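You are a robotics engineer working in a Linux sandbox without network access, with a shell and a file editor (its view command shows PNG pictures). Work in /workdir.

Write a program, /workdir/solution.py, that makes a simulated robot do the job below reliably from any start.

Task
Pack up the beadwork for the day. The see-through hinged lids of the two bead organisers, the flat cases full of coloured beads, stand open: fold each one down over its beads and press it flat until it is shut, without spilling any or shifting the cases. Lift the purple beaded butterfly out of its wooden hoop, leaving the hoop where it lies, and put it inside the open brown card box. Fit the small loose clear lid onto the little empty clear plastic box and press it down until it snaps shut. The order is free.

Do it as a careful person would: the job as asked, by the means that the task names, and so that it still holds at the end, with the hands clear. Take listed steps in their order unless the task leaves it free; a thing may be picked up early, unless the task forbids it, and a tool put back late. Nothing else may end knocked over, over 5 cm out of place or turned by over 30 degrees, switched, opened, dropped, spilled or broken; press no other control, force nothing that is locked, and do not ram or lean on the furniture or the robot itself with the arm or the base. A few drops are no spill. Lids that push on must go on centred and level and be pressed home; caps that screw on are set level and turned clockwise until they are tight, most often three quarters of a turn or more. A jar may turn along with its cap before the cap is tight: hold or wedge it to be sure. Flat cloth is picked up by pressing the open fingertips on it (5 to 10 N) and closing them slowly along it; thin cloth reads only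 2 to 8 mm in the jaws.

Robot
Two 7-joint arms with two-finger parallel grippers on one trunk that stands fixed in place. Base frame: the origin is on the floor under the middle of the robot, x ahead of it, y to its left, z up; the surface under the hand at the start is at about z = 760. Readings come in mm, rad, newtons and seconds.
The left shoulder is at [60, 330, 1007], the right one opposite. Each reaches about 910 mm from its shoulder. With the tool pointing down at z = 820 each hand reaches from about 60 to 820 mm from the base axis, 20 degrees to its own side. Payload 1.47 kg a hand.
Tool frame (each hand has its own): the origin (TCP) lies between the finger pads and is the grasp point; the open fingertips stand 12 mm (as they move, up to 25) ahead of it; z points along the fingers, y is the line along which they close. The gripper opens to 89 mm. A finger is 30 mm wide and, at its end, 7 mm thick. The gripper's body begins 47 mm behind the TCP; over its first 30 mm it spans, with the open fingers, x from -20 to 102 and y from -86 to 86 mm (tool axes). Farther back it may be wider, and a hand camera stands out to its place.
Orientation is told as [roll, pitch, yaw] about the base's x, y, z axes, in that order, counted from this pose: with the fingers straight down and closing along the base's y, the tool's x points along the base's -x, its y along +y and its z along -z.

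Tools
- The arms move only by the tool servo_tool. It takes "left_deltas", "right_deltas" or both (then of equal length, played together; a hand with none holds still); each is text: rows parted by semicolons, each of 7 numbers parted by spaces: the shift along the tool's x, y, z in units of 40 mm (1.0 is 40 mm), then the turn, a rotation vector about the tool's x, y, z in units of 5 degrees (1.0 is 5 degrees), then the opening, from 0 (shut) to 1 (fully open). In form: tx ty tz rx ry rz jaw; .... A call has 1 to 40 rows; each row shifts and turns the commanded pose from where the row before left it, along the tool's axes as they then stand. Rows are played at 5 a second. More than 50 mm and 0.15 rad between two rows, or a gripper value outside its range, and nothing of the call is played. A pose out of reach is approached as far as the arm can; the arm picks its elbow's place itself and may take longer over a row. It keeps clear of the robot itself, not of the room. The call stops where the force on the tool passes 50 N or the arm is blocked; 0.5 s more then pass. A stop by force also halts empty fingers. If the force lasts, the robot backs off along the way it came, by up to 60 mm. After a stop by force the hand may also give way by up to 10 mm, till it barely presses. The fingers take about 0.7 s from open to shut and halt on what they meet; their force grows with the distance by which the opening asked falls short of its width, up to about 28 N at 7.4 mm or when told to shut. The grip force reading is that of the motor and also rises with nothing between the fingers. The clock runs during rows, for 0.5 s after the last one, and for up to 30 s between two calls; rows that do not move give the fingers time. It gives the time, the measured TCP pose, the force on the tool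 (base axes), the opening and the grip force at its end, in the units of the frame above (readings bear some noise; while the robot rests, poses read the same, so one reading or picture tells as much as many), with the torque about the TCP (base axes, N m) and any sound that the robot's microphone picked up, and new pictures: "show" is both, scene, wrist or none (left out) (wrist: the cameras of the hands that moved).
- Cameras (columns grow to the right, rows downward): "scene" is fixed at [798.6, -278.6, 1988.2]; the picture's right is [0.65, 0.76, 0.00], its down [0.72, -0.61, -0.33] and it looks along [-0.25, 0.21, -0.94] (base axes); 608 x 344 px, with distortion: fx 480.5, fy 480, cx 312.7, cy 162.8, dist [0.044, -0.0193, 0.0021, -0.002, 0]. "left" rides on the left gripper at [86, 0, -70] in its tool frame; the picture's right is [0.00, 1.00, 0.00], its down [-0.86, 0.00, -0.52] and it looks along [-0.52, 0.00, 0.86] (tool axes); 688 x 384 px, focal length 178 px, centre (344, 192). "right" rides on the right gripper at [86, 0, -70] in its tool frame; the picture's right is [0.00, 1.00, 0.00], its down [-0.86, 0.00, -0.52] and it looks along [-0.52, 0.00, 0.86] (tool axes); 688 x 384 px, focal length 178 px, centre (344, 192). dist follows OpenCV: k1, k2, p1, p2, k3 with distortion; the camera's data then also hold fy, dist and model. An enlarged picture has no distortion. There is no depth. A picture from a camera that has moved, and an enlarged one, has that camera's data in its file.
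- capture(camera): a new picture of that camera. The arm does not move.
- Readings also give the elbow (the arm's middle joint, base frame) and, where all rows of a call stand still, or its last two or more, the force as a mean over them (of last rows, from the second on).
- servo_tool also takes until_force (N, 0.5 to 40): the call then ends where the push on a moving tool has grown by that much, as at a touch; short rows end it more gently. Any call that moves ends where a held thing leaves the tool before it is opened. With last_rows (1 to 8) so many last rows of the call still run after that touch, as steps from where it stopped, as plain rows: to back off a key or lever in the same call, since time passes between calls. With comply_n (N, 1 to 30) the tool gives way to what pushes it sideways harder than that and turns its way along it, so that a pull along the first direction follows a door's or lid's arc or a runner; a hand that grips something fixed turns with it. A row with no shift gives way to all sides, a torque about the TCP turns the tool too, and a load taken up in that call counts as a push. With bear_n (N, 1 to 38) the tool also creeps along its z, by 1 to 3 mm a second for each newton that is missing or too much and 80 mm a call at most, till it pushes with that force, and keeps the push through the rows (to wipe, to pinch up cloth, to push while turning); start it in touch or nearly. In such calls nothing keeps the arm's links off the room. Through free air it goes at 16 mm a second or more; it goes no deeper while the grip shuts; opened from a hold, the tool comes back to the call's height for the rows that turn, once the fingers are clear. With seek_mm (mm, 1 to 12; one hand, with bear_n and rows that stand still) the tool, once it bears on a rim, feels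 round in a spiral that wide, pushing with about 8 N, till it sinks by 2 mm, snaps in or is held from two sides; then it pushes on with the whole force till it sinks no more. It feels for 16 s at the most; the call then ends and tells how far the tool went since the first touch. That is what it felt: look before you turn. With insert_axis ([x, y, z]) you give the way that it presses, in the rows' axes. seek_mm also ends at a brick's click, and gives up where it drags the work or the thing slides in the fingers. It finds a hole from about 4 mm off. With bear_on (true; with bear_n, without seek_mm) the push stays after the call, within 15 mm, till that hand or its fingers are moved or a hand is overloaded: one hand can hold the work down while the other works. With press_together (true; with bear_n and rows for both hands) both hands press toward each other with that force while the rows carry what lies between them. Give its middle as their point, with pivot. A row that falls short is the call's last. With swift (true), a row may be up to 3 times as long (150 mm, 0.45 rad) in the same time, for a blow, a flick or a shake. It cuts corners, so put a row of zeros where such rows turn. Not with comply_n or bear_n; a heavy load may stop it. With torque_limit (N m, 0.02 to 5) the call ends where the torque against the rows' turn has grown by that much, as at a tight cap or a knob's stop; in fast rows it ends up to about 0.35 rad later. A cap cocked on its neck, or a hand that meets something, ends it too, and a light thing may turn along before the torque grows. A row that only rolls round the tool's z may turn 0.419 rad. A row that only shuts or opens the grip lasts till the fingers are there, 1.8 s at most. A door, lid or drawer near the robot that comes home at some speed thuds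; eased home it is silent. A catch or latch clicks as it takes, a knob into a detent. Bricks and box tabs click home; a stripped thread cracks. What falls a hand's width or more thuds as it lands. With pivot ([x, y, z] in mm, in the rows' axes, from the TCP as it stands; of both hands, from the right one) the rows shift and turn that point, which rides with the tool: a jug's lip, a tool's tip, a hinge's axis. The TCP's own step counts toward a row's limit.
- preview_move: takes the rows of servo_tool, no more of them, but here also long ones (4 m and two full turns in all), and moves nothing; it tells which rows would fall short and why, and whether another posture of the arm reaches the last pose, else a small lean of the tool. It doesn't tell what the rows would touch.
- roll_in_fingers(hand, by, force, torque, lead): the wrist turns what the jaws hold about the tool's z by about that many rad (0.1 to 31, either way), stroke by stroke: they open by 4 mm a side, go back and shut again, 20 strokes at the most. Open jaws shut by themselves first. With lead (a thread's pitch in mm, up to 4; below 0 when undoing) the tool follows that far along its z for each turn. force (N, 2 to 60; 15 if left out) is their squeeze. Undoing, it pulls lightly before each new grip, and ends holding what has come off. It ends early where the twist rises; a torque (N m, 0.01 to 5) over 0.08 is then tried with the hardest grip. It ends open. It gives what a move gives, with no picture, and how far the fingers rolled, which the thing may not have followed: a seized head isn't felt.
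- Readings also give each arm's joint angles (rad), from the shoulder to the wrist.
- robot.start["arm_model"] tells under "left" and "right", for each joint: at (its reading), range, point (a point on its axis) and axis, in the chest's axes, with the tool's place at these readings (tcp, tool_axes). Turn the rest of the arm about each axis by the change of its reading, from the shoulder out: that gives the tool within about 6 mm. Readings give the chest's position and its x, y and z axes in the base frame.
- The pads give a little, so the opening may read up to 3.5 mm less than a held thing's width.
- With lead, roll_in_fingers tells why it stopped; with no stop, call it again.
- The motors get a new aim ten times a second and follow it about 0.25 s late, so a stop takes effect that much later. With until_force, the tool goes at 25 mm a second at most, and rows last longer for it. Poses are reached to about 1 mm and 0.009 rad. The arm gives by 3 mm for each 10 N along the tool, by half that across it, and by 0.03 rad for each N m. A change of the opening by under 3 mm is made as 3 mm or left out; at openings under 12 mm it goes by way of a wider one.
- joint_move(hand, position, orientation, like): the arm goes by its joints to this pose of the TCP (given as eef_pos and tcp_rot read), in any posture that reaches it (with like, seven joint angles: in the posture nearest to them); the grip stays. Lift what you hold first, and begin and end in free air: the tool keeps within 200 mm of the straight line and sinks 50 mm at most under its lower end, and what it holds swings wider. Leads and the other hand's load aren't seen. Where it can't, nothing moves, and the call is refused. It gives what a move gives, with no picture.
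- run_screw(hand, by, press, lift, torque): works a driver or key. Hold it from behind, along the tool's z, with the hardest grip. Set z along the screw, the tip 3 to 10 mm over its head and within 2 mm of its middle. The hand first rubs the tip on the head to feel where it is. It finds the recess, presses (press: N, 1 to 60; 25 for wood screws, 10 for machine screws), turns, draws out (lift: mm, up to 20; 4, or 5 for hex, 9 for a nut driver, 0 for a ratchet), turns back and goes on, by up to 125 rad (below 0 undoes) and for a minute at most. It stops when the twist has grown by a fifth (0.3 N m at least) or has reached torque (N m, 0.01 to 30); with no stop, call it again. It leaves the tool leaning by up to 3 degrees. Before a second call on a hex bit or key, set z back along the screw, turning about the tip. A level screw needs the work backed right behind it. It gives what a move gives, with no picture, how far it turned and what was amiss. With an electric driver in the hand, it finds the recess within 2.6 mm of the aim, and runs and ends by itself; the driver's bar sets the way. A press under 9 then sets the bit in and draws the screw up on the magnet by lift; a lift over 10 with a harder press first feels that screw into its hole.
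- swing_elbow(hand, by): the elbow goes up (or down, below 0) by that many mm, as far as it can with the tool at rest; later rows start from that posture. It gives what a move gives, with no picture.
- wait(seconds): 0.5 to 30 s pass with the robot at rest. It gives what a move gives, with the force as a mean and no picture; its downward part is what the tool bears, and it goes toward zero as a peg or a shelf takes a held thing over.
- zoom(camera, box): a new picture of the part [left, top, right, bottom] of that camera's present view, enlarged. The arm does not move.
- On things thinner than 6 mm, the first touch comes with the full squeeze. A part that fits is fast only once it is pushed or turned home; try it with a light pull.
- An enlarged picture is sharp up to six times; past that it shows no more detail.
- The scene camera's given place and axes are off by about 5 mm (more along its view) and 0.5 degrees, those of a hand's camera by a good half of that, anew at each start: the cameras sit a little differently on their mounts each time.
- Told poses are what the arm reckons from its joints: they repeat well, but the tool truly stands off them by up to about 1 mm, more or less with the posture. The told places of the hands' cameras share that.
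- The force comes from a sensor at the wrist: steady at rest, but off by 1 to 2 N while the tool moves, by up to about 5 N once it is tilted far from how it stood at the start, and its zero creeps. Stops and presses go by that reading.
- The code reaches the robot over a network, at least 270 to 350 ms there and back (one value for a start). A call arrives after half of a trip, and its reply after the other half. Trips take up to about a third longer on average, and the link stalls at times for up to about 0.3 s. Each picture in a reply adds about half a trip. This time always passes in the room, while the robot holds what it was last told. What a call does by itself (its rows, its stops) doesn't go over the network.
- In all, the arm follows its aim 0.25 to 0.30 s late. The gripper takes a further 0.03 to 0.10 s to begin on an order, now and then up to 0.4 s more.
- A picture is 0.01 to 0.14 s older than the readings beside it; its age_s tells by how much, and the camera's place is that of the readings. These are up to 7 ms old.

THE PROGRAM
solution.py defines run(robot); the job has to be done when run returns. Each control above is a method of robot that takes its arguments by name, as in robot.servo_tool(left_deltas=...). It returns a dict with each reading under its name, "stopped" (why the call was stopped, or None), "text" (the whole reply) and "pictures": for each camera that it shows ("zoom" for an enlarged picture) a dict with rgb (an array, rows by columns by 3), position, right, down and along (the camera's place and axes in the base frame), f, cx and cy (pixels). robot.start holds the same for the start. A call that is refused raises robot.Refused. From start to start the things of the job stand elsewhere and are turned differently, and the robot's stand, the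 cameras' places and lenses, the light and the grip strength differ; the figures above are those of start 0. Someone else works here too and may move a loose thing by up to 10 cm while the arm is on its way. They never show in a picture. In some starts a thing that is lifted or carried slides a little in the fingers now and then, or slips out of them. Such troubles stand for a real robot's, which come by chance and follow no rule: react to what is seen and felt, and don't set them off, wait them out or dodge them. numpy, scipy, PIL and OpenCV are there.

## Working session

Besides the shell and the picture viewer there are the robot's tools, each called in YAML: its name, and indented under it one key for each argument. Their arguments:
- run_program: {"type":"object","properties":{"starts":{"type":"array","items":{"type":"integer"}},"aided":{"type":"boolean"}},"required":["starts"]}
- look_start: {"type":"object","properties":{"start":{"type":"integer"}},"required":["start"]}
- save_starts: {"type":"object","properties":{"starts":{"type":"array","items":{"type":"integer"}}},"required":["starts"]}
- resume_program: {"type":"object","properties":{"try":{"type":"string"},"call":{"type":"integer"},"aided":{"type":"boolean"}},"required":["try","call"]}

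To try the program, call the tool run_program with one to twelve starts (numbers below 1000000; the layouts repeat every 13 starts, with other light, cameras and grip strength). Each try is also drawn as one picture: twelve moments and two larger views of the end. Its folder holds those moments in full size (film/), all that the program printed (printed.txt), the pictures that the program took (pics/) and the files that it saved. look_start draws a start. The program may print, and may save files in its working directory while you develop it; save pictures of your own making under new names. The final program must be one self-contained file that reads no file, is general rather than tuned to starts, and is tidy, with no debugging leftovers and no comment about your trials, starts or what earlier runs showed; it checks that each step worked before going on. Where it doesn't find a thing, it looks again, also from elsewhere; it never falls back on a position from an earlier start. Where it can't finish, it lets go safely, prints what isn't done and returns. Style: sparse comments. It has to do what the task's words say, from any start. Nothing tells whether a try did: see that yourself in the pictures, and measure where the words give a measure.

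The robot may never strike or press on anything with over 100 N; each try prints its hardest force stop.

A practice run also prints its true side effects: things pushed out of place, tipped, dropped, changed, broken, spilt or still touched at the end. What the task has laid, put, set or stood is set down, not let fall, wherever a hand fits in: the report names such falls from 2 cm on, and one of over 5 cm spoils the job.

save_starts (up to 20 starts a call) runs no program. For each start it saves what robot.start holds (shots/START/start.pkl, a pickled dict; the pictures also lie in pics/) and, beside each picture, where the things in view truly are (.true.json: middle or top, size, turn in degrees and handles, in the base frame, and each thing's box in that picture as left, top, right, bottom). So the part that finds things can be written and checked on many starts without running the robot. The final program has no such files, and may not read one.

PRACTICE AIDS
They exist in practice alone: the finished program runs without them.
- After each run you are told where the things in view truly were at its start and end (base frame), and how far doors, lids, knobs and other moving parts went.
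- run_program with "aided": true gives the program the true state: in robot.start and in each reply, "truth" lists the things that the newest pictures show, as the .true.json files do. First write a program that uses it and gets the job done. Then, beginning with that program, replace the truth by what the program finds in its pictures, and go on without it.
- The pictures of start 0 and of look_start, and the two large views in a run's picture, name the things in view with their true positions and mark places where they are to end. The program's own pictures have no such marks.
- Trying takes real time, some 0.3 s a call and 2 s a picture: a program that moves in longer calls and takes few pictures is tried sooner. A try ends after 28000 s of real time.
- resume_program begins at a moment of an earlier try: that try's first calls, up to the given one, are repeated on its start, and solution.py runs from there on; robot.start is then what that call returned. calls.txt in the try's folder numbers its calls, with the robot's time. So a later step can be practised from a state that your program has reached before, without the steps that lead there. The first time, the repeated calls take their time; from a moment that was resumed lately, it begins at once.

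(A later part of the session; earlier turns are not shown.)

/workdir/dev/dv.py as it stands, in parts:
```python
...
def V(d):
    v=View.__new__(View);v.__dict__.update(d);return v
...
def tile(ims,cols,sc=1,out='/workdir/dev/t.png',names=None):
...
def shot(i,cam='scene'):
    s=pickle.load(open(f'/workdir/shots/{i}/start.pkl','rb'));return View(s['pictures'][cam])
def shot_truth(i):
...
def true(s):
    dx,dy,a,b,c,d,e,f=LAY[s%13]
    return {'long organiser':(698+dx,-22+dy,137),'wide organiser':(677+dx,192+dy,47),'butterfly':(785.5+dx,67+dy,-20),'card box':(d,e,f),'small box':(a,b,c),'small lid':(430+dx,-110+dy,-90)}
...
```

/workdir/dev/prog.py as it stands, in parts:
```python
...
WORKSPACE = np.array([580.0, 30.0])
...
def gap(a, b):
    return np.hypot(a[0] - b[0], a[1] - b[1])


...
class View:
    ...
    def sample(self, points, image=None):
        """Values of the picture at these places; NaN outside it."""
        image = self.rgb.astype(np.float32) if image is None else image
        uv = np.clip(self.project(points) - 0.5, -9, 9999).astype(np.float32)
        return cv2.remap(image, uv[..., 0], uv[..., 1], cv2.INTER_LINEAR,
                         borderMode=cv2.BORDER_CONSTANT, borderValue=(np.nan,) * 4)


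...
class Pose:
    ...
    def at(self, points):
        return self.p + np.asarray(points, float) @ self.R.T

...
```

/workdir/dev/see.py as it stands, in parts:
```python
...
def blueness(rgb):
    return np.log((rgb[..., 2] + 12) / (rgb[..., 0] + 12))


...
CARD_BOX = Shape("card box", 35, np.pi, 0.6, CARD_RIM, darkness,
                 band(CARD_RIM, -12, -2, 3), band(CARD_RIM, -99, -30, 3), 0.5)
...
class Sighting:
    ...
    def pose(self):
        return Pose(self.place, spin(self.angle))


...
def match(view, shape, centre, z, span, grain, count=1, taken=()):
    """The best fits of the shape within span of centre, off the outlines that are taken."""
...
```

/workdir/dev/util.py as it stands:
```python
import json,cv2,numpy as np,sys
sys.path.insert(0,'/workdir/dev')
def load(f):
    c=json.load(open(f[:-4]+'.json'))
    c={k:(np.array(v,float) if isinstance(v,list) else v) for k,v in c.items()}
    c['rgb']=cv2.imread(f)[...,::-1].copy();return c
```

run_program:
  starts: [1,3,4,5,7,10]

```text
start 1: the program ran to its end; ended at 505 s after 259 calls; force stops 0; side effects: none; picture: runs/042_start1/film.png
truly, at the start (base frame, mm): cut bead organiser lid middle [659.0, -113.0, 831.0], turned to 91.0 degrees (shut 0.0, open 180.0); seed bead organiser lid middle [626.0, 189.0, 846.0], turned to 91.0 degrees (shut 0.0, open 180.0); beaded felt butterfly middle [778.0, 15.0, 777.0], turned -90.0 degrees; brown gift box top [302.0, 291.0, 761.0], turned -11.0 degrees; small findings box middle [335.0, -69.0, 769.0], turned -35.0 degrees; brown gift box middle [302.0, 291.0, 777.0], turned -11.0 degrees; small findings box lid middle [430.0, -160.0, 763.0], turned -90.0 degrees; tailor's chalk middle [562.0, -293.0, 763.0],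 turned -55.0 degrees
truly, at the end (base frame, mm): cut bead organiser lid middle [697.0, -73.0, 786.0], turned to -0.0 degrees (shut 0.0, open 180.0); seed bead organiser lid middle [679.0, 140.0, 786.0], turned to -0.0 degrees (shut 0.0, open 180.0); beaded felt butterfly middle [302.0, 291.0, 764.0], turned 72.0 degrees; brown gift box top [302.0, 291.0, 761.0], turned -11.0 degrees; small findings box middle [332.0, -70.0, 769.0], turned -35.0 degrees; spray bottle middle [385.0, -747.0, 870.0], turned 0.0 degrees; order card middle [245.0, -625.0, 760.0], turned -93.0 degrees; brown gift box lid middle [370.0, -630.0, 767.0], turned -90.0 degrees; rubber stamp middle [255.0, -740.0, 799.0], turned -10.0 degrees; lilac floss skein middle [306.0, 774.0, 768.0], turned -101.0 degrees; coral floss skein middle [495.0, 512.0, 767.0], turned -92.0 degrees; ink pad middle [249.0, -832.0, 766.0], turned -90.0 degrees; ink pad lid middle [323.0, -832.0, 762.0], turned to 180.0 degrees (shut 0.0, open 180.0); teal floss skein middle [519.0, 510.0, 767.0], turned -89.0 degrees
truly, parts that move: cut bead organiser lid turns from 0 (shut) to 180 (open) degrees: 91 at the start, -0 to 91 on the way, -0 at the end; seed bead organiser lid turns from 0 (shut) to 180 (open) degrees: 91 at the start, -0 to 91 on the way, -0 at the end; ink pad lid turns from 0 (shut) to 180 (open) degrees: 180 at the start, 180 to 180 on the way, 180 at the end; iron heat dial turns from 0 (shut) to 270 (open) degrees: 0 at the start, 0 to 0 on the way, 0 at the end; bead spinner power button slides from 0 (shut) to 2 (open) mm: -0 at the start, -0 to -0 on the way, -0 at the end; embroidery hoop thumbscrew turns from 0 (shut) to 1440 (open) degrees: -0 at the start, -0 to -0 on the way,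 0 at the end
Trying to shut the long organiser: the long organiser is no longer where it was.
Trying to shut the wide organiser: the wide organiser is no longer where it was.
All done.

start 3: the program ran to its end; ended at 544 s after 271 calls; force stops 0; side effects: none; picture: runs/042_start3/film.png
truly, at the start (base frame, mm): cut bead organiser lid middle [709.0, -163.0, 831.0], turned to 91.0 degrees (shut 0.0, open 180.0); seed bead organiser lid middle [676.0, 139.0, 846.0], turned to 91.0 degrees (shut 0.0, open 180.0); beaded felt butterfly middle [828.0, -35.0, 777.0], turned -90.0 degrees; brown gift box top [408.0, 25.0, 761.0], turned 169.0 degrees; small findings box middle [288.0, -244.0, 769.0], turned 39.0 degrees; small findings box lid middle [480.0, -210.0, 763.0], turned -90.0 degrees; brown gift box middle [408.0, 25.0, 777.0], turned 169.0 degrees; tailor's chalk middle [612.0, -344.0, 763.0], turned -55.0 degrees
truly, at the end (base frame, mm): cut bead organiser lid middle [748.0, -123.0, 786.0], turned to -0.0 degrees (shut 0.0, open 180.0); seed bead organiser lid middle [729.0, 90.0, 786.0], turned to -0.0 degrees (shut 0.0, open 180.0); beaded felt butterfly middle [412.0, 25.0, 764.0], turned -105.0 degrees; brown gift box top [409.0, 25.0, 761.0], turned 169.0 degrees; small findings box middle [289.0, -245.0, 769.0], turned 39.0 degrees; order card middle [295.0, -675.0, 760.0], turned -93.0 degrees; lilac floss skein middle [356.0, 724.0, 768.0], turned -101.0 degrees; brown gift box lid middle [420.0, -680.0, 767.0], turned -90.0 degrees; rubber stamp middle [305.0, -790.0, 799.0], turned -10.0 degrees; spray bottle middle [435.0, -797.0, 870.0], turned 0.0 degrees
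truly, parts that move: cut bead organiser lid turns from 0 (shut) to 180 (open) degrees: 91 at the start, -0 to 91 on the way, -0 at the end; seed bead organiser lid turns from 0 (shut) to 180 (open) degrees: 91 at the start, -0 to 91 on the way, -0 at the end; iron heat dial turns from 0 (shut) to 270 (open) degrees: 0 at the start, 0 to 0 on the way, 0 at the end; embroidery hoop thumbscrew turns from 0 (shut) to 1440 (open) degrees: -0 at the start, -0 to -0 on the way, 0 at the end; bead spinner power button slides from 0 (shut) to 2 (open) mm: -0 at the start, -0 to -0 on the way, -0 at the end; light box power button slides from 0 (shut) to 2 (open) mm: -0 at the start, -0 to -0 on the way, -0 at the end; small hoop thumbscrew turns from 0 (shut) to 1440 (open) degrees: 0 at the start, 0 to 0 on the way, 0 at the end
Trying to shut the long organiser: the right hand did not get there.
Trying to shut the wide organiser: the left hand did not get there.
Trying to shut the wide organiser: the right hand did not get there.
Trying to snap the small lid on: the small lid is no longer where it was.
Trying to put the butterfly in the card box: the butterfly is no longer where it was.
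All done.

start 4: the program ran to its end; ended at 535 s after 284 calls; force stops 0; side effects: none; picture: runs/042_start4/film.png
truly, at the start (base frame, mm): cut bead organiser lid middle [659.0, -113.0, 831.0], turned to 91.0 degrees (shut 0.0, open 180.0); seed bead organiser lid middle [626.0, 189.0, 846.0], turned to 91.0 degrees (shut 0.0, open 180.0); beaded felt butterfly middle [778.0, 15.0, 777.0], turned -90.0 degrees; brown gift box top [272.0, 135.0, 761.0], turned 109.0 degrees; small findings box middle [329.0, -144.0, 769.0], turned -176.0 degrees; small findings box lid middle [430.0, -160.0, 763.0], turned -90.0 degrees; tailor's chalk middle [562.0, -294.0, 763.0], turned -55.0 degrees; brown gift box middle [272.0, 135.0, 777.0], turned 109.0 degrees; cut bead organiser middle [698.0, -72.0, 775.0], turned 137.0 degrees; black felt sheet middle [674.0, 52.0, 764.0], turned -90.0 degrees
truly, at the end (base frame, mm): cut bead organiser lid middle [697.0, -73.0, 786.0], turned to -0.0 degrees (shut 0.0, open 180.0); seed bead organiser lid middle [679.0, 140.0, 786.0], turned to -0.0 degrees (shut 0.0, open 180.0); beaded felt butterfly middle [262.0, 128.0, 764.0], turned -118.0 degrees; brown gift box top [272.0, 135.0, 761.0], turned 109.0 degrees; small findings box middle [328.0, -146.0, 769.0], turned -176.0 degrees; spray bottle trigger middle [348.0, -747.0, 935.0], turned to -0.0 degrees (shut 0.0, open 20.0); spray bottle middle [385.0, -747.0, 870.0], turned 0.0 degrees; order card middle [245.0, -625.0, 760.0], turned -93.0 degrees; brown gift box lid middle [370.0, -630.0, 767.0], turned -90.0 degrees; rubber stamp middle [255.0, -740.0, 799.0], turned -10.0 degrees; lilac floss skein middle [306.0, 774.0,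 768.0], turned -101.0 degrees; coral floss skein middle [495.0, 512.0, 767.0], turned -92.0 degrees; ink pad middle [249.0, -832.0, 766.0], turned -90.0 degrees; ink pad lid middle [323.0, -832.0, 762.0], turned to 180.0 degrees (shut 0.0, open 180.0); teal floss skein middle [519.0, 510.0, 767.0], turned -89.0 degrees
truly, parts that move: cut bead organiser lid turns from 0 (shut) to 180 (open) degrees: 91 at the start, -0 to 91 on the way, -0 at the end; seed bead organiser lid turns from 0 (shut) to 180 (open) degrees: 91 at the start, -0 to 91 on the way, -0 at the end; spray bottle trigger turns from 0 (shut) to 20 (open) degrees: -0 at the start, -0 to -0 on the way, -0 at the end; ink pad lid turns from 0 (shut) to 180 (open) degrees: 180 at the start, 180 to 180 on the way, 180 at the end; iron heat dial turns from 0 (shut) to 270 (open) degrees: 0 at the start, 0 to 0 on the way, 0 at the end; bead spinner power button slides from 0 (shut) to 2 (open) mm: -0 at the start, -0 to -0 on the way, -0 at the end; spinner turntable turns from 0 (shut) to 360 (open) degrees: 0 at the start, 0 to 0 on the way, 0 at the end; embroidery hoop thumbscrew turns from 0 (shut) to 1440 (open) degrees: -0 at the start, -0 to -0 on the way, 0 at the end
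Trying to shut the long organiser: the right hand did not get there.
Trying to shut the long organiser: the left hand did not get there.
Trying to shut the wide organiser: the wide organiser is no longer where it was.
All done.

start 5: the program ran to its end; ended at 1095 s after 641 calls; force stops 0; side effects: none; picture: runs/042_start5/film.png
truly, at the start (base frame, mm): cut bead organiser lid middle [659.0, -113.0, 831.0], turned to 91.0 degrees (shut 0.0, open 180.0); seed bead organiser lid middle [626.0, 189.0, 846.0], turned to 91.0 degrees (shut 0.0, open 180.0); beaded felt butterfly middle [778.0, 15.0, 777.0], turned -90.0 degrees; brown gift box top [288.0, -65.0, 761.0], turned 66.0 degrees; small findings box middle [378.0, 173.0, 769.0], turned 138.0 degrees; spray bottle trigger middle [348.0, -747.0, 935.0], turned to -0.0 degrees (shut 0.0, open 20.0); spray bottle middle [385.0, -747.0, 870.0], turned 0.0 degrees; brown gift box lid middle [370.0, -630.0, 767.0], turned -90.0 degrees; iron heat dial middle [665.0, -670.0, 844.0], turned to 0.0 degrees (shut 0.0, open 270.0); rubber stamp middle [255.0, -740.0, 799.0], turned -10.0 degrees; iron middle [650.0, -670.0, 841.0], turned 0.0 degrees; ink pad lid middle [323.0, -832.0, 762.0], turned to 180.0 degrees (shut 0.0, open 180.0); order card middle [245.0, -625.0, 760.0], turned -93.0 degrees; silicone iron rest middle [650.0, -670.0, 762.0], turned -90.0 degrees; hand vacuum middle [614.0, -832.0, 836.0], turned 0.0 degrees; ink pad middle [249.0, -832.0, 766.0], turned -90.0 degrees
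truly, at the end (base frame, mm): cut bead organiser lid middle [697.0, -73.0, 786.0], turned to -0.0 degrees (shut 0.0, open 180.0); seed bead organiser lid middle [679.0, 140.0, 786.0], turned to -0.0 degrees (shut 0.0, open 180.0); beaded felt butterfly middle [313.0, 36.0, 784.0], turned -26.0 degrees; brown gift box top [289.0, -71.0, 761.0], turned 67.0 degrees; small findings box middle [380.0, 173.0, 769.0], turned 139.0 degrees; spray bottle trigger middle [348.0, -747.0, 935.0], turned to -0.0 degrees (shut 0.0, open 20.0); spray bottle middle [385.0, -747.0, 870.0], turned 0.0 degrees; order card middle [245.0, -625.0, 760.0], turned -93.0 degrees; brown gift box lid middle [370.0, -630.0, 767.0], turned -90.0 degrees; rubber stamp middle [255.0, -740.0, 799.0], turned -10.0 degrees; lilac floss skein middle [306.0, 774.0, 768.0], turned -101.0 degrees; coral floss skein middle [495.0, 512.0, 767.0], turned -92.0 degrees; ink pad middle [249.0, -832.0, 766.0], turned -90.0 degrees; ink pad lid middle [323.0, -832.0, 762.0], turned to 180.0 degrees (shut 0.0, open 180.0); teal floss skein middle [519.0, 510.0, 767.0], turned -89.0 degrees
truly, parts that move: cut bead organiser lid turns from 0 (shut) to 180 (open) degrees: 91 at the start, -0 to 91 on the way, -0 at the end; seed bead organiser lid turns from 0 (shut) to 180 (open) degrees: 91 at the start, -0 to 91 on the way, -0 at the end; spray bottle trigger turns from 0 (shut) to 20 (open) degrees: -0 at the start, -0 to -0 on the way, -0 at the end; iron heat dial turns from 0 (shut) to 270 (open) degrees: 0 at the start, 0 to 0 on the way, 0 at the end; ink pad lid turns from 0 (shut) to 180 (open) degrees: 180 at the start, 180 to 180 on the way, 180 at the end; bead spinner power button slides from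 0 (shut) to 2 (open) mm: -0 at the start, -0 to -0 on the way, -0 at the end; embroidery hoop thumbscrew turns from 0 (shut) to 1440 (open) degrees: -0 at the start, -0 to -0 on the way, 0 at the end; light box power button slides from 0 (shut) to 2 (open) mm: -0 at the start, -0 to -0 on the way, -0 at the end
Trying to shut the long organiser: the long organiser is no longer where it was.
Trying to shut the wide organiser: the wide organiser is no longer where it was.
Trying to put the butterfly in the card box: the butterfly slipped out.
Trying to put the butterfly in the card box: the card box is out of reach.
Trying to put the butterfly in the card box: the card box is out of reach.
Trying to put the butterfly in the card box: the card box is out of reach.
Trying to put the butterfly in the card box: the card box is out of reach.
Trying to put the butterfly in the card box: the card box is out of reach.
Trying to put the butterfly in the card box: the card box is out of reach.
Trying to put the butterfly in the card box: the card box is out of reach.
Trying to put the butterfly in the card box: the card box is out of reach.
Trying to put the butterfly in the card box: the card box is out of reach.
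Not done: put the butterfly in the card box

start 7: the program ran to its end; ended at 448 s after 252 calls; force stops 0; side effects: none; picture: runs/042_start7/film.png
truly, at the start (base frame, mm): cut bead organiser lid middle [659.0, -63.0, 831.0], turned to 91.0 degrees (shut 0.0, open 180.0); seed bead organiser lid middle [626.0, 239.0, 846.0], turned to 91.0 degrees (shut 0.0, open 180.0); beaded felt butterfly middle [778.0, 65.0, 777.0], turned -90.0 degrees; brown gift box top [315.0, 328.0, 761.0], turned -166.0 degrees; small findings box middle [345.0, -226.0, 769.0], turned -172.0 degrees; small findings box lid middle [430.0, -110.0, 763.0], turned -90.0 degrees; brown gift box middle [315.0, 328.0, 777.0], turned -166.0 degrees; tailor's chalk middle [562.0, -243.0, 763.0], turned -55.0 degrees; cut bead organiser middle [698.0, -22.0, 775.0], turned 137.0 degrees; seed bead organiser middle [679.0, 190.0, 775.0], turned 47.0 degrees; black felt sheet middle [674.0, 102.0, 764.0], turned -90.0 degrees; coral floss skein middle [495.0, 562.0, 767.0], turned -92.0 degrees
truly, at the end (base frame, mm): cut bead organiser lid middle [698.0, -23.0, 786.0], turned to -0.0 degrees (shut 0.0, open 180.0); seed bead organiser lid middle [679.0, 190.0, 786.0], turned to -0.0 degrees (shut 0.0, open 180.0); beaded felt butterfly middle [311.0, 334.0, 764.0], turned 148.0 degrees; brown gift box top [317.0, 326.0, 761.0], turned -166.0 degrees; small findings box middle [344.0, -228.0, 769.0], turned -172.0 degrees; spray bottle trigger middle [348.0, -697.0, 935.0], turned to -0.0 degrees (shut 0.0, open 20.0); spray bottle middle [385.0, -697.0, 870.0], turned 0.0 degrees; rubber stamp middle [255.0, -690.0, 799.0], turned -10.0 degrees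; order card middle [245.0, -575.0, 760.0], turned -93.0 degrees; brown gift box lid middle [370.0, -580.0, 767.0], turned -90.0 degrees; ink pad middle [249.0, -782.0, 766.0], turned -90.0 degrees; ink pad lid middle [323.0, -782.0, 762.0], turned to 180.0 degrees (shut 0.0, open 180.0); coral floss skein middle [495.0, 562.0, 767.0], turned -92.0 degrees; lilac floss skein middle [306.0, 824.0, 768.0], turned -101.0 degrees; brown gift box middle [317.0, 326.0, 777.0], turned -166.0 degrees; teal floss skein middle [519.0, 560.0, 767.0], turned -89.0 degrees
truly, parts that move: cut bead organiser lid turns from 0 (shut) to 180 (open) degrees: 91 at the start, -0 to 91 on the way, -0 at the end; seed bead organiser lid turns from 0 (shut) to 180 (open) degrees: 91 at the start, -0 to 91 on the way, -0 at the end; iron heat dial turns from 0 (shut) to 270 (open) degrees: 0 at the start, 0 to 0 on the way, 0 at the end; hand vacuum power button slides from 0 (shut) to 2 (open) mm: -0 at the start, -0 to -0 on the way, -0 at the end; bead spinner power button slides from 0 (shut) to 2 (open) mm: -0 at the start, -0 to -0 on the way, -0 at the end; embroidery hoop thumbscrew turns from 0 (shut) to 1440 (open) degrees: -0 at the start, -0 to -0 on the way, 0 at the end; light box power button slides from 0 (shut) to 2 (open) mm: -0 at the start, -0 to -0 on the way, -0 at the end; spray bottle trigger turns from 0 (shut) to 20 (open) degrees: -0 at the start, -0 to -0 on the way, -0 at the end
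Trying to shut the long organiser: the long organiser is no longer where it was.
Trying to shut the wide organiser: the wide organiser is no longer where it was.
Trying to snap the small lid on: the small lid is no longer where it was.
Trying to put the butterfly in the card box: the butterfly is no longer where it was.
All done.

start 10: the program ran to its end; ended at 544 s after 289 calls; force stops 0; side effects: none; picture: runs/042_start10/film.png
truly, at the start (base frame, mm): cut bead organiser lid middle [659.0, -163.0, 831.0], turned to 91.0 degrees (shut 0.0, open 180.0); seed bead organiser lid middle [626.0, 139.0, 846.0], turned to 91.0 degrees (shut 0.0, open 180.0); beaded felt butterfly middle [778.0, -35.0, 777.0], turned -90.0 degrees; brown gift box top [322.0, 100.0, 761.0], turned -176.0 degrees; small findings box middle [212.0, -161.0, 769.0], turned 104.0 degrees; brown gift box middle [322.0, 100.0, 777.0], turned -176.0 degrees; small findings box lid middle [430.0, -210.0, 763.0], turned -90.0 degrees; tailor's chalk middle [562.0, -344.0, 763.0], turned -55.0 degrees; seed bead organiser middle [679.0, 90.0, 775.0], turned 47.0 degrees; black felt sheet middle [674.0, 2.0, 764.0], turned -90.0 degrees
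truly, at the end (base frame, mm): cut bead organiser lid middle [698.0, -123.0, 786.0], turned to -0.0 degrees (shut 0.0, open 180.0); seed bead organiser lid middle [679.0, 90.0, 786.0], turned to -0.0 degrees (shut 0.0, open 180.0); beaded felt butterfly middle [325.0, 94.0, 764.0], turned -40.0 degrees; brown gift box top [321.0, 102.0, 761.0], turned -176.0 degrees; small findings box middle [213.0, -162.0, 769.0], turned 104.0 degrees; order card middle [245.0, -675.0, 760.0], turned -93.0 degrees; brown gift box lid middle [370.0, -680.0, 767.0], turned -90.0 degrees; lilac floss skein middle [306.0, 724.0, 768.0], turned -101.0 degrees; rubber stamp middle [255.0, -790.0, 799.0], turned -10.0 degrees; coral floss skein middle [495.0, 462.0, 767.0], turned -92.0 degrees
truly, parts that move: cut bead organiser lid turns from 0 (shut) to 180 (open) degrees: 91 at the start, -0 to 91 on the way, -0 at the end; seed bead organiser lid turns from 0 (shut) to 180 (open) degrees: 91 at the start, -0 to 91 on the way, -0 at the end; iron heat dial turns from 0 (shut) to 270 (open) degrees: 0 at the start, 0 to 0 on the way, 0 at the end; embroidery hoop thumbscrew turns from 0 (shut) to 1440 (open) degrees: -0 at the start, -0 to -0 on the way, 0 at the end; light box power button slides from 0 (shut) to 2 (open) mm: -0 at the start, -0 to -0 on the way, -0 at the end; kitchen scale tare button slides from 0 (shut) to 2 (open) mm: -0 at the start, -0 to -0 on the way, -0 at the end
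Trying to shut the long organiser: the long organiser is no longer where it was.
Trying to shut the wide organiser: the wide organiser is no longer where it was.
Trying to snap the small lid on: the left hand did not get there.
Trying to snap the small lid on: the left hand did not get there.
Trying to snap the small lid on: the left hand did not get there.
Trying to snap the small lid on: the small lid is no longer where it was.
Trying to put the butterfly in the card box: the butterfly is no longer where it was.
All done.
```

```bash
cd /workdir && grep -n -A200 'heard snap' runs/042_start5/dbg.txt | cut -c1-260 | head -120
```

```text
81:33 heard snap
82-33 pressed -3.80 [0.2, 0.1, 1.0]
83-35 sight card box [251.1 -61.  795. ] 178.49 0.43
84-36 sight card box [288.6 -64.9 795. ] 66.62 1.12
85-37 sight card box [288.8 -65.4 795. ] 66.57 1.15
86-37 INJ shift find card box [62.3 55.5  0. ]
87-38 sight butterfly [850.3  48.8 776. ] 91.19 0.27
88-39 sight butterfly [783.6  17.7 776. ] 340.00 1.54
89-40 sight butterfly [783.6  17.6 776. ] 340.89 1.62
90-40 INJ shift find butterfly [ 52.2 -43.2   0. ]
91-41 sight butterfly [858.  -47.6 776. ] 271.19 0.52
92-42 sight butterfly [784.9  17.6 776. ] 340.91 1.55
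93-43 sight butterfly [784.3  18.1 776. ] 340.85 1.63
94-45 butterfly [783.6  18.1 777.2  -1.1  -9.2 -18.8] 0.59
95-46 relook right 30.00 0 [784.2  18.2 777.9  -0.3  -8.6 -19.2] 0.46
96-46 corner [5.  0.4 0.1] [0.1, 0.4, -0.1]
97-46 gripped 10.10 10.80
98-46 lifted 9.10 7.10
99-46 carry [786.   13.5 879.8] 9.10 6.20
100-46 angle -24.00 rel -2.86
101-46 carry [350.9   4.4 877.4] 8.70 6.40
102-47 sight card box [378.8  19.6 795. ] 182.06 0.24
103-48 sight card box [273.1  76.1 795. ] 90.01 0.56
104-48 STOP right stopped in row 5 (right hand): the held thing left the tool; the commanded pose is now the measured one [286.4  72.6 877.3] []
105-48 carry [286.4  72.6 877.3] 6.10 0.20
106-48 FAILED the butterfly slipped out
107-49 sight card box [252.7  88.1 795. ] -0.86 0.40
108-50 sight card box [242.8  98.8 795. ] 89.63 0.57
109-50 sight card box [242.1 -33.  795. ] 90.95 0.48
110-50 sight card box [243.1 179.6 795. ] 90.00 0.44
111-51 sight card box [879.3 153.4 795. ] 90.01 0.50
112-52 sight card box [901.9  37.7 795. ] 1.17 0.59
113-52 sight card box [876.4 214.4 795. ] 90.97 0.49
114-52 sight card box [866.5 121.7 795. ] 0.68 0.46
115-52 swing right [ 259.7 -579.2 1120.4] [ 0.2 -0.7 -0.6  2.1 -0.4  1.7  0.5] [ 805.2 -135.2 1040. ]
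116-52 swung [ 805.  -136.3 1040.7] [0.3 0.7 0.  1.1 0.  0.8 0. ]
117-53 sight card box [ 876.8 -123.6  795. ] 90.32 0.70
118-54 sight butterfly [313.5  39.1 776. ] 46.57 1.60
119-55 sight butterfly [312.1  40.2 776. ] 45.68 1.58
120-57 butterfly [313.   40.6 781.4  -9.1  22.5  43.3] 0.68
121-58 relook left 15.00 0 [313.3  41.1 782.2  -9.   22.6  42.7] 0.61
122-58 corner [ 3.4 -0.8  1.8] [0.4, 0.9, 0.0]
123-58 gripped 10.80 13.70
124-58 lifted 9.70 7.40
125-58 carry [331.8  64.1 874.4] 9.70 6.80
126-58 cannot left [ 875.4 -140.   790.4] left hand would fall short: row 8 (row 8: the arm is stretched; short by 193.0 mm and 0.0 rad; no clear posture reaches the last pose from here)
127-58 cannot left [ 877.2 -141.5  790.4] left hand would fall short: row 9 (row 9: the arm is stretched; short by 240.0 mm and 0.0 rad; no clear posture reaches the last pose from here)
128-58 cannot left [ 876.5 -105.7  790.4] left hand would fall short: row 4 (row 4: the arm is stretched; short by 234.0 mm and 0.0 rad; no clear posture reaches the last pose from here)
129-58 cannot left [ 895.5 -129.   790.4] left hand would fall short: row 7 (row 7: the arm is stretched; short by 193.0 mm and 0.0 rad; no clear posture reaches the last pose from here)
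130-58 cannot left [ 878.2 -107.2  790.4] left hand would fall short: row 5 (row 5: the arm is stretched; short by 283.0 mm and 0.0 rad; no clear posture reaches the last pose from here)
131-58 cannot left [ 894.1 -119.1  790.4] left hand would fall short: row 4 (row 4: the arm is stretched; short by 220.0 mm and 0.0 rad; no clear posture reaches the last pose from here)
132-58 cannot left [ 859.6 -128.1  790.4] left hand would fall short: row 11 (row 11: the arm is stretched; short by 255.0 mm and 0.0 rad; no clear posture reaches the last pose from here)
133-58 cannot left [ 858.2 -118.2  790.4] left hand would fall short: row 6 (row 6: the arm is stretched; short by 284.0 mm and 0.0 rad; no clear posture reaches the last pose from here)
134-58 FAILED the card box is out of reach
135-58 carry [327.6  59.5 880.7] 9.70 6.40
136-58 swing left [ 327.5   62.9 1120.2] [-0.2 -0.6  0.6  2.   0.5  1.5  1.1] [ 260.  580. 1120.]
137-58 swung [ 260.6  579.3 1120.4] [-0.9 -0.5  0.   2.1  0.   1.6 -0. ]
138-59 sight card box [ 878.5 -148.4  795. ] 89.68 0.74
139-60 sight butterfly [314.9  41.8 776. ] 45.25 1.65
140-62 butterfly [314.7  42.7 782.   -7.9  21.7  43.6] 0.70
141-63 relook right 15.00 0 [316.2  43.7 782.   -8.2  21.5  42.6] 0.61
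142-63 corner [ 4.2 -0.   1.1] [-0.3, -0.5, 0.0]
143-63 gripped 10.80 11.20
144-63 lifted 9.70 8.00
145-63 carry [335.1  66.1 872.7] 9.70 7.60
146-63 cannot right [ 877.9 -129.7  789.2] right hand would fall short: row 7 (row 7: the arm is stretched; short by 113.0 mm and 0.0 rad; no clear posture reaches the last pose from here)
147-63 cannot right [ 877.8 -165.   789.2] right hand would fall short: row 7 (row 7: the arm is stretched; short by 132.0 mm and 0.0 rad; no clear posture reaches the last pose from here)
148-63 cannot right [ 879.1 -131.8  789.2] right hand would fall short: row 9 (row 9: the arm is stretched; short by 161.0 mm and 0.0 rad; no clear posture reaches the last pose from here)
149-63 cannot right [ 879.  -167.1  789.2] right hand would fall short: row 9 (row 9: the arm is stretched; short by 181.0 mm and 0.0 rad; no clear posture reaches the last pose from here)
150-63 cannot right [ 895.9 -143.1  789.2] right hand would fall short: row 6 (row 6: the arm is stretched; short by 109.0 mm and 0.0 rad; no clear posture reaches the last pose from here)
151-63 cannot right [ 898.  -153.8  789.2] right hand would fall short: row 6 (row 6: the arm is stretched; short by 123.0 mm and 0.0 rad; no clear posture reaches the last pose from here)
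152-63 cannot right [ 858.9 -143.   789.2] right hand would fall short: row 10 (row 10: the arm is stretched; short by 173.0 mm and 0.0 rad; no clear posture reaches the last pose from here)
153-63 cannot right [ 861.1 -153.6  789.2] right hand would fall short: row 10 (row 10: the arm is stretched; short by 188.0 mm and 0.0 rad; no clear posture reaches the last pose from here)
154-63 FAILED the card box is out of reach
155-63 carry [329.4  61.5 879.9] 9.10 7.30
156-64 sight card box [ 879.2 -150.5  795. ] 89.89 0.73
157-65 sight butterfly [311.7  41.6 776. ] 44.77 1.65
158-67 butterfly [312.4  42.4 780.5  -8.7  21.9  43.3] 0.71
159-68 relook left 15.00 0 [312.8  43.2 781.2  -8.6  21.8  42.9] 0.61
160-68 corner [ 4.3 -1.   1.9] [0.3, 0.8, 0.1]
161-68 gripped 11.20 12.50
162-68 lifted 9.70 7.30
163-68 carry [330.6  66.9 873.5] 9.10 7.20
164-68 cannot left [ 878.3 -167.5  790.2] left hand would fall short: row 8 (row 8: the arm is stretched; short by 207.0 mm and 0.0 rad; no clear posture reaches the last pose from here)
165-68 cannot left [ 879.4 -169.2  790.2] left hand would fall short: row 9 (row 9: the arm is stretched; short by 252.0 mm and 0.0 rad; no clear posture reaches the last pose from here)
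166-68 cannot left [ 879.1 -131.8  790.2] left hand would fall short: row 4 (row 4: the arm is stretched; short by 246.0 mm and 0.0 rad; no clear posture reaches the last pose from here)
167-68 cannot left [ 898.7 -156.3  790.2] left hand would fall short: row 7 (row 7: the arm is stretched; short by 207.0 mm and 0.0 rad; no clear posture reaches the last pose from here)
168-68 cannot left [ 880.2 -133.5  790.2] left hand would fall short: row 5 (row 5: the arm is stretched; short by 293.0 mm and 0.0 rad; no clear posture reaches the last pose from here)
169-68 cannot left [ 897.  -145.5  790.2] left hand would fall short: row 4 (row 4: the arm is stretched; short by 234.0 mm and 0.0 rad; no clear posture reaches the last pose from here)
170-68 cannot left [ 861.5 -155.5  790.2] left hand would fall short: row 10 (row 10: the arm is stretched; short by 265.0 mm and 0.0 rad; no clear posture reaches the last pose from here)
171-68 cannot left [ 859.8 -144.7  790.2] left hand would fall short: row 6 (row 6: the arm is stretched; short by 294.0 mm and 0.0 rad; no clear posture reaches the last pose from here)
172-68 FAILED the card box is out of reach
173-68 carry [326.2  62.7 879. ] 9.10 7.20
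174-68 swing left [ 325.8   64.4 1119.3] [-0.4 -0.7  0.7  2.   0.6  1.6  1. ] [ 260.  580. 1120.]
175-68 swung [ 259.1  580.2 1119.9] [-0.9 -0.5 -0.   2.1  0.   1.6 -0. ]
176-69 sight card box [ 878.3 -150.9  795. ] 89.84 0.72
177-70 sight butterfly [312.7  44.3 776. ] 45.15 1.62
178-72 butterfly [312.8  44.9 781.5  -7.7  21.3  43.8] 0.70
179-73 relook right 15.00 0 [314.2  45.6 781.5  -8.   21.   43. ] 0.62
180-73 corner [ 5.3 -0.7  1.2] [0.3, -0.6, -0.1]
181-73 gripped 10.40 11.80
182-73 lifted 9.70 7.60
183-73 carry [333.7  67.9 871.7] 9.70 6.50
184-73 cannot right [ 878.4 -131.6  789.4] right hand would fall short: row 7 (row 7: the arm is stretched; short by 112.0 mm and 0.0 rad; no clear posture reaches the last pose from here)
185-73 cannot right [ 877.6 -168.5  789.4] right hand would fall short: row 7 (row 7: the arm is stretched; short by 131.0 mm and 0.0 rad; no clear posture reaches the last pose from here)
186-73 cannot right [ 878.9 -133.3  789.4] right hand would fall short: row 9 (row 9: the arm is stretched; short by 160.0 mm and 0.0 rad; no clear posture reaches the last pose from here)
187-73 cannot right [ 878.2 -170.2  789.4] right hand would fall short: row 9 (row 9: the arm is stretched; short by 180.0 mm and 0.0 rad; no clear posture reaches the last pose from here)
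188-73 cannot right [ 896.6 -145.5  789.4] right hand would fall short: row 6 (row 6: the arm is stretched; short by 107.0 mm and 0.0 rad; no clear posture reaches the last pose from here)
189-73 cannot right [ 898.3 -157.   789.4] right hand would fall short: row 6 (row 6: the arm is stretched; short by 120.0 mm and 0.0 rad; no clear posture reaches the last pose from here)
190-73 cannot right [ 858.2 -144.8  789.4] right hand would fall short: row 10 (row 10: the arm is stretched; short by 172.0 mm and 0.0 rad; no clear posture reaches the last pose from here)
191-73 cannot right [ 860.  -156.3  789.4] right hand would fall short: row 10 (row 10: the arm is stretched; short by 187.0 mm and 0.0 rad; no clear posture reaches the last pose from here)
192-73 FAILED the card box is out of reach
193-73 carry [329.   63.8 878.7] 9.70 7.10
194-74 sight card box [ 878.3 -150.9  795. ] 89.58 0.72
195-75 sight butterfly [312.1  44.7 776. ] 45.19 1.64
196-77 butterfly [312.4  45.  779.9  -8.   21.2  44.1] 0.69
197-78 relook left 15.00 0 [312.8  45.5 780.7  -8.   21.4  43.4] 0.62
198-78 corner [ 4.6 -0.7  1.7] [0.4, 0.5, 0.5]
199-78 gripped 11.20 12.10
200-78 lifted 9.70 7.90
```

View /workdir/runs/042_start5/film.png

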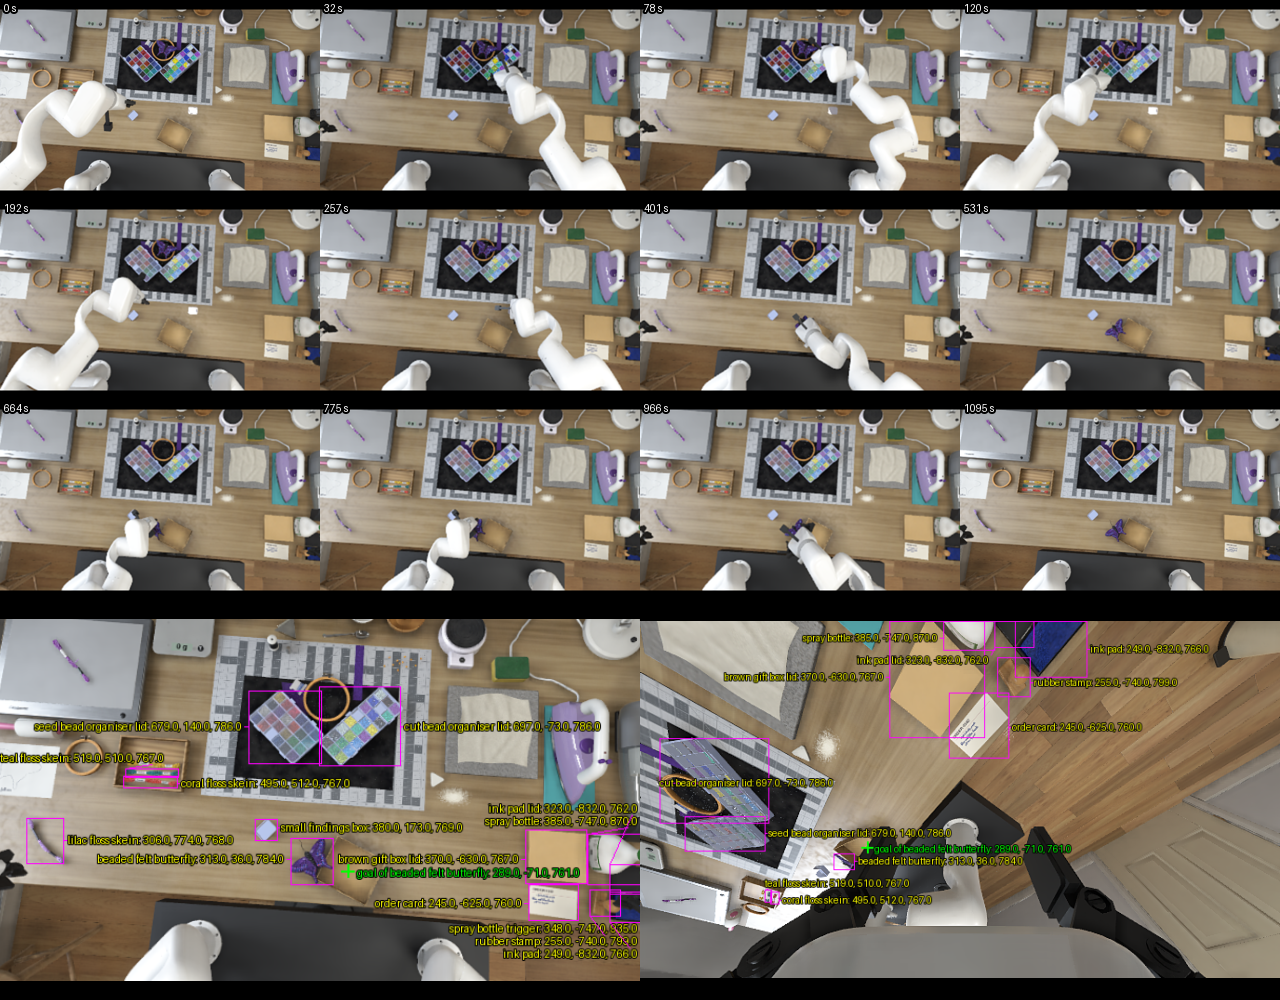

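```bash
cd /workdir && grep -H 'sight card box' runs/04[12]_*/dbg.txt runs/03[89]_*/dbg.txt | grep -v 042_start5 | sed 's/runs\///; s/\/dbg.txt//' | awk '{printf "%s %s | ", $1, $NF} NR%6==0{print ""}'; echo; python3 - <<'EOF'
import sys; sys.path.insert(0,'/workdir/dev')
from dv import *
Lg=pickle.load(open('/workdir/runs/042_start5/log.pkl','rb'))
ks=[37,47,48,49,50,53]
tile([Lg[k]['rgb'] for k in ks],3,0.75,names=ks)
EOF
sed -n 40,80p dev/dv.py
```

```text
041_start139:19 1.11 | 041_start139:24 0.58 | 041_start141:14 1.15 | 041_start141:20 0.58 | 041_start143:14 1.15 | 041_start143:19 0.65 | 
041_start145:14 1.14 | 041_start145:19 0.65 | 041_start149:17 1.15 | 041_start149:22 1.14 | 041_start149:27 0.67 | 042_start1:34 0.56 | 
042_start1:35 1.10 | 042_start1:36 1.15 | 042_start1:46 0.23 | 042_start1:47 0.62 | 042_start1:48 0.63 | 042_start10:36 1.01 | 
042_start10:37 1.12 | 042_start10:43 0.43 | 042_start10:44 1.07 | 042_start10:45 1.12 | 042_start10:53 0.59 | 042_start3:33 0.94 | 
042_start3:34 1.11 | 042_start3:40 0.95 | 042_start3:41 1.10 | 042_start3:48 0.45 | 042_start4:38 0.59 | 042_start4:39 1.13 | 
042_start4:40 1.14 | 042_start4:50 0.12 | 042_start4:51 0.51 | 042_start4:52 0.15 | 042_start4:53 0.90 | 042_start4:54 0.63 | 
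042_start7:32 0.28 | 042_start7:33 1.09 | 042_start7:34 1.11 | 042_start7:40 0.88 | 042_start7:41 1.11 | 042_start7:48 0.65 | 
038_start104:8 1.16 | 038_start104:14 1.15 | 038_start104:19 1.15 | 038_start104:25 1.15 | 038_start104:31 0.99 | 038_start104:36 0.72 | 
038_start105:8 1.11 | 038_start105:14 1.12 | 038_start105:20 1.06 | 038_start110:8 1.14 | 038_start110:14 0.93 | 038_start110:20 0.92 | 
038_start110:26 0.92 | 038_start110:31 0.68 | 038_start111:8 1.11 | 038_start111:13 1.11 | 038_start111:19 1.11 | 038_start111:25 0.99 | 
038_start111:31 0.99 | 038_start111:36 0.91 | 038_start111:41 0.65 | 039_start104:8 1.16 | 039_start104:13 1.15 | 039_start104:19 1.15 | 
039_start104:25 1.15 | 039_start104:31 1.15 | 039_start104:36 0.55 | 039_start112:8 1.16 | 039_start112:13 1.16 | 039_start112:19 1.16 | 
039_start112:25 1.16 | 039_start112:31 1.16 | 039_start112:36 0.68 | 039_start5:8 1.16 | 039_start5:14 1.16 | 039_start5:20 1.16 | 
039_start5:26 1.16 | 039_start5:31 0.47 | 039_start7:8 1.10 | 039_start7:14 1.11 | 039_start7:20 1.11 | 039_start7:26 1.11 | 
039_start7:31 0.61 | 039_start7:32 0.89 | 039_start7:38 0.63 | 
def report(v,s,sh,centre,span,grain,count=3):
    f=match(v,sh,np.array(centre,float),760+sh.height,span,grain,count);t=true(s)[sh.name]
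    hit=[k for k,x in enumerate(f) if np.hypot(*(x.place[:2]-t[:2]))<22]
    oth=[x for k,x in enumerate(f) if k not in hit]
    o='%.2f'%oth[0].score if oth else '-'
    if oth and (not hit or hit[0]>0): o+='@%d,%d'%tuple(oth[0].place[:2])
    if not hit: return 'MISS/'+o
    x=f[hit[0]];return '%.2f/%s e%.0f,%.0f,%.0f'%(x.score,o,*(x.place[:2]-t[:2]),np.degrees(wrap(x.angle-rad(t[2]),sh.period)))
def draw(v,P,sc=2,im=None,col=(255,0,0)):
    im=cv2.resize(v.rgb,None,fx=sc,fy=sc,interpolation=cv2.INTER_CUBIC) if im is None else im
    for u in v.project(P): cv2.circle(im,(int(round((u[0]*sc-.5)*16)),int(round((u[1]*sc-.5)*16))),14,col,-1,cv2.LINE_AA,4)
    return im
def rel(a,b): return np.r_[a.R.T@(b.p-a.p),np.degrees(Rotation.from_matrix(a.R.T@b.R).as_rotvec())]
from util import load
MA=np.array([[0,1,0],[-0.8563,0,-0.5165],[-0.5165,0,0.8563]]);MO=np.array([86.2,0,-69.5])
def old(f,cal=None):
    v=View(load(f));R=Rotation.from_matrix(v.axes.T@MA).as_matrix();h=Pose(v.origin-R@MO,R)
    if cal is not None: v.origin=h.at(cal[0]);v.axes=cal[1]@R.T
    return v,h
def calib(v,h,w):
    f,sh=fit_fingers(v,h,w);print('cal',rel(h,f),sh);return f.R.T@(v.origin-f.p),v.axes@f.R
def outline3(o,pose,th=0): 
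    P=along(o,1.2)[0];P=np.c_[P,0*P[:,0]-th];return pose.at(P)
def pr(tag,p,sh): print(tag,p.p,np.degrees(Rotation.from_matrix(p.R).as_euler('xyz')),'%.2f'%sh)
def L(run): return pickle.load(open(glob.glob(f'/workdir/runs/{run}*/log.pkl')[0],'rb'))
def LV(run,idx,cols=3,sc=.8):
    g=L(run);tile([g[i]['rgb'] for i in idx],cols,sc,names=idx);return g
```

View /workdir/dev/t.png

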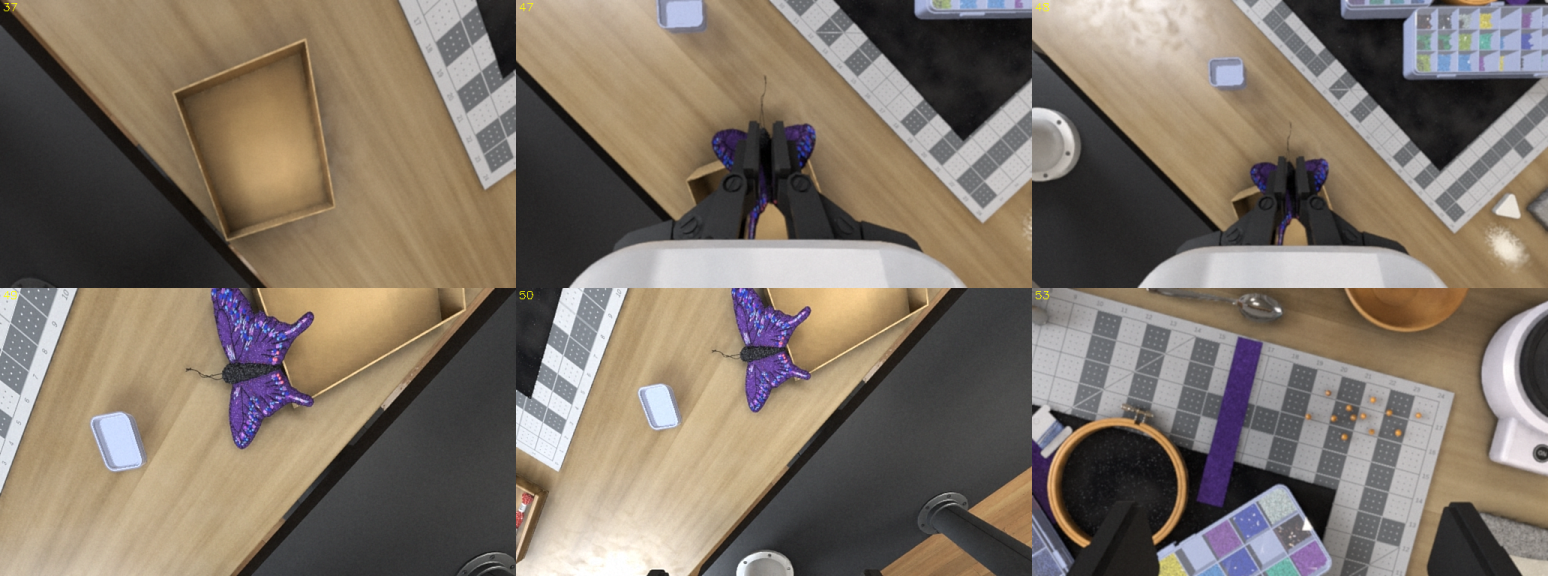

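```bash
cd /workdir && ls shots | tr '\n' ' '; nproc; cat > dev/t17.py <<'EOF'
import sys; sys.path.insert(0,'/workdir/dev')
from dv import *
from multiprocessing import Pool
cv2.setNumThreads(1)
def warm(view,s):
    rgb=view.sample(s.pose().at(np.c_[CARD_BOX.more,np.zeros(len(CARD_BOX.more))])[None])[0]
    return np.mean(np.nan_to_num(blueness(rgb))<-0.25), np.nanmedian(blueness(rgb))
def scene(i):
    v=shot(i); t=true(i)['card box']
    f=match(v,CARD_BOX,WORKSPACE,795,460,3.0,6)
    return i,[( 'T' if gap(s.place,t)<25 else 'f',round(s.score,2),*np.round(warm(v,s),2)) for s in f]
def hand(a):
    f,k,d=a; s=int(f.split('start')[1].split('/')[0]); t=true(s)['card box']; v=V(d)
    z=v.axes[2]; c=v.origin+z*(795-v.origin[2])/z[2]
    r=match(v,CARD_BOX,c,795,125,1.5,3)
    return [(f[14:26],k,'T' if gap(x.place,t)<15 else 'f',x.score,*warm(v,x),x.place[0],x.place[1],d['w'],d['p'][2]) for x in r]
if __name__=='__main__':
    import os
    with Pool() as P:
        for i,r in P.map(scene,sorted(int(x) for x in os.listdir('/workdir/shots'))): print(i,' '.join('%s%.2f/%.2f/%.2f'%x for x in r[:5]))
        A=[]
        for f in sorted(glob.glob('/workdir/runs/04[12]_*/log.pkl')+glob.glob('/workdir/runs/03[89]_*/log.pkl')):
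            g=pickle.load(open(f,'rb'))
            ks={int(l.split()[0]) for l in open(f.replace('log.pkl','dbg.txt')) if 'sight ' in l and 'small' not in l}
            A+=[(f,k,g[k]) for k in sorted(ks) if k<75]
        R=[x for r in P.map(hand,A) for x in r]
    pickle.dump(R,open('/workdir/dev/cb.pkl','wb'))
EOF
time python3 dev/t17.py
```

```text
0 1 10 11 12 13 14 15 16 17 18 19 2 3 4 5 6 7 8 9 2
0 T0.96/0.99/-0.45 f0.80/0.12/0.17 f0.78/0.18/0.22 f0.77/0.01/0.10 f0.75/0.11/0.09
1 T1.01/0.93/-0.38 f0.80/0.02/0.24 f0.75/0.00/0.20 f0.70/0.10/0.15 f0.68/0.19/0.20
2 f0.79/0.15/0.13 f0.78/0.20/0.18 T0.77/0.83/-0.41 f0.76/0.01/0.06 f0.73/0.02/0.09
3 T0.90/1.00/-0.45 f0.84/0.15/0.14 f0.74/0.94/-0.42 f0.72/0.18/0.17 f0.71/0.02/0.05
4 T0.91/1.00/-0.48 f0.79/0.21/0.13 f0.76/0.09/0.15 f0.75/0.00/0.10 f0.75/0.90/-0.38
5 f0.83/0.16/0.11 T0.77/1.00/-0.52 f0.74/0.00/0.06 f0.71/0.02/0.03 f0.68/0.21/0.15
6 T1.06/1.00/-0.50 f0.79/0.19/0.22 f0.74/0.02/0.08 f0.67/0.13/0.05 f0.62/0.53/-0.32
7 T0.87/0.92/-0.45 f0.81/0.00/0.21 f0.74/0.01/0.12 f0.73/0.01/0.08 f0.72/0.20/0.18
8 T1.01/1.00/-0.40 f0.80/0.17/0.26 f0.78/0.11/0.22 f0.70/0.00/0.18 f0.66/0.42/0.13
9 f0.79/0.01/0.13 f0.78/0.01/0.00 f0.75/0.02/0.03 f0.73/0.12/0.13 f0.73/0.15/-0.01
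10 T0.91/0.86/-0.44 f0.83/0.14/0.14 f0.79/0.19/0.18 f0.78/0.02/0.06 f0.72/0.12/0.06
11 T0.90/0.99/-0.39 f0.79/0.01/0.15 f0.75/0.00/0.18 f0.75/0.16/0.21 f0.75/0.08/0.24
12 f0.81/0.00/0.24 f0.73/0.02/0.18 f0.73/0.11/0.12 f0.72/0.00/0.12 f0.68/0.22/0.15
13 T0.95/1.00/-0.52 f0.81/0.31/0.12 f0.77/0.11/0.13 f0.75/0.01/0.05 f0.74/0.01/0.04
14 f0.82/0.05/0.13 f0.74/0.02/0.13 f0.73/0.01/0.08 f0.71/0.10/0.08 f0.69/0.20/0.16
15 T0.97/1.00/-0.50 f0.79/0.18/0.18 f0.76/0.01/0.06 f0.75/0.00/0.09 f0.71/0.09/0.13
16 T0.84/1.00/-0.55 f0.81/0.18/0.07 f0.74/0.01/0.02 f0.69/0.18/0.13 f0.67/0.16/-0.02
17 f0.83/0.15/0.19 f0.76/0.02/0.09 f0.76/0.01/0.14 f0.72/0.15/0.22 f0.70/0.10/0.09
18 f0.84/0.03/0.17 f0.74/0.01/0.10 f0.72/0.01/0.06 f0.71/0.10/0.07 f0.70/0.20/0.17
19 T0.94/1.00/-0.34 f0.78/0.15/0.27 f0.77/0.14/0.25 f0.76/0.00/0.15 f0.74/0.09/0.15/workdir/dev/t17.py:7: RuntimeWarning: All-NaN slice encountered
  return np.mean(np.nan_to_num(blueness(rgb))<-0.25), np.nanmedian(blueness(rgb))

real	1m29.697s
user	2m48.992s
sys	0m2.052s
```

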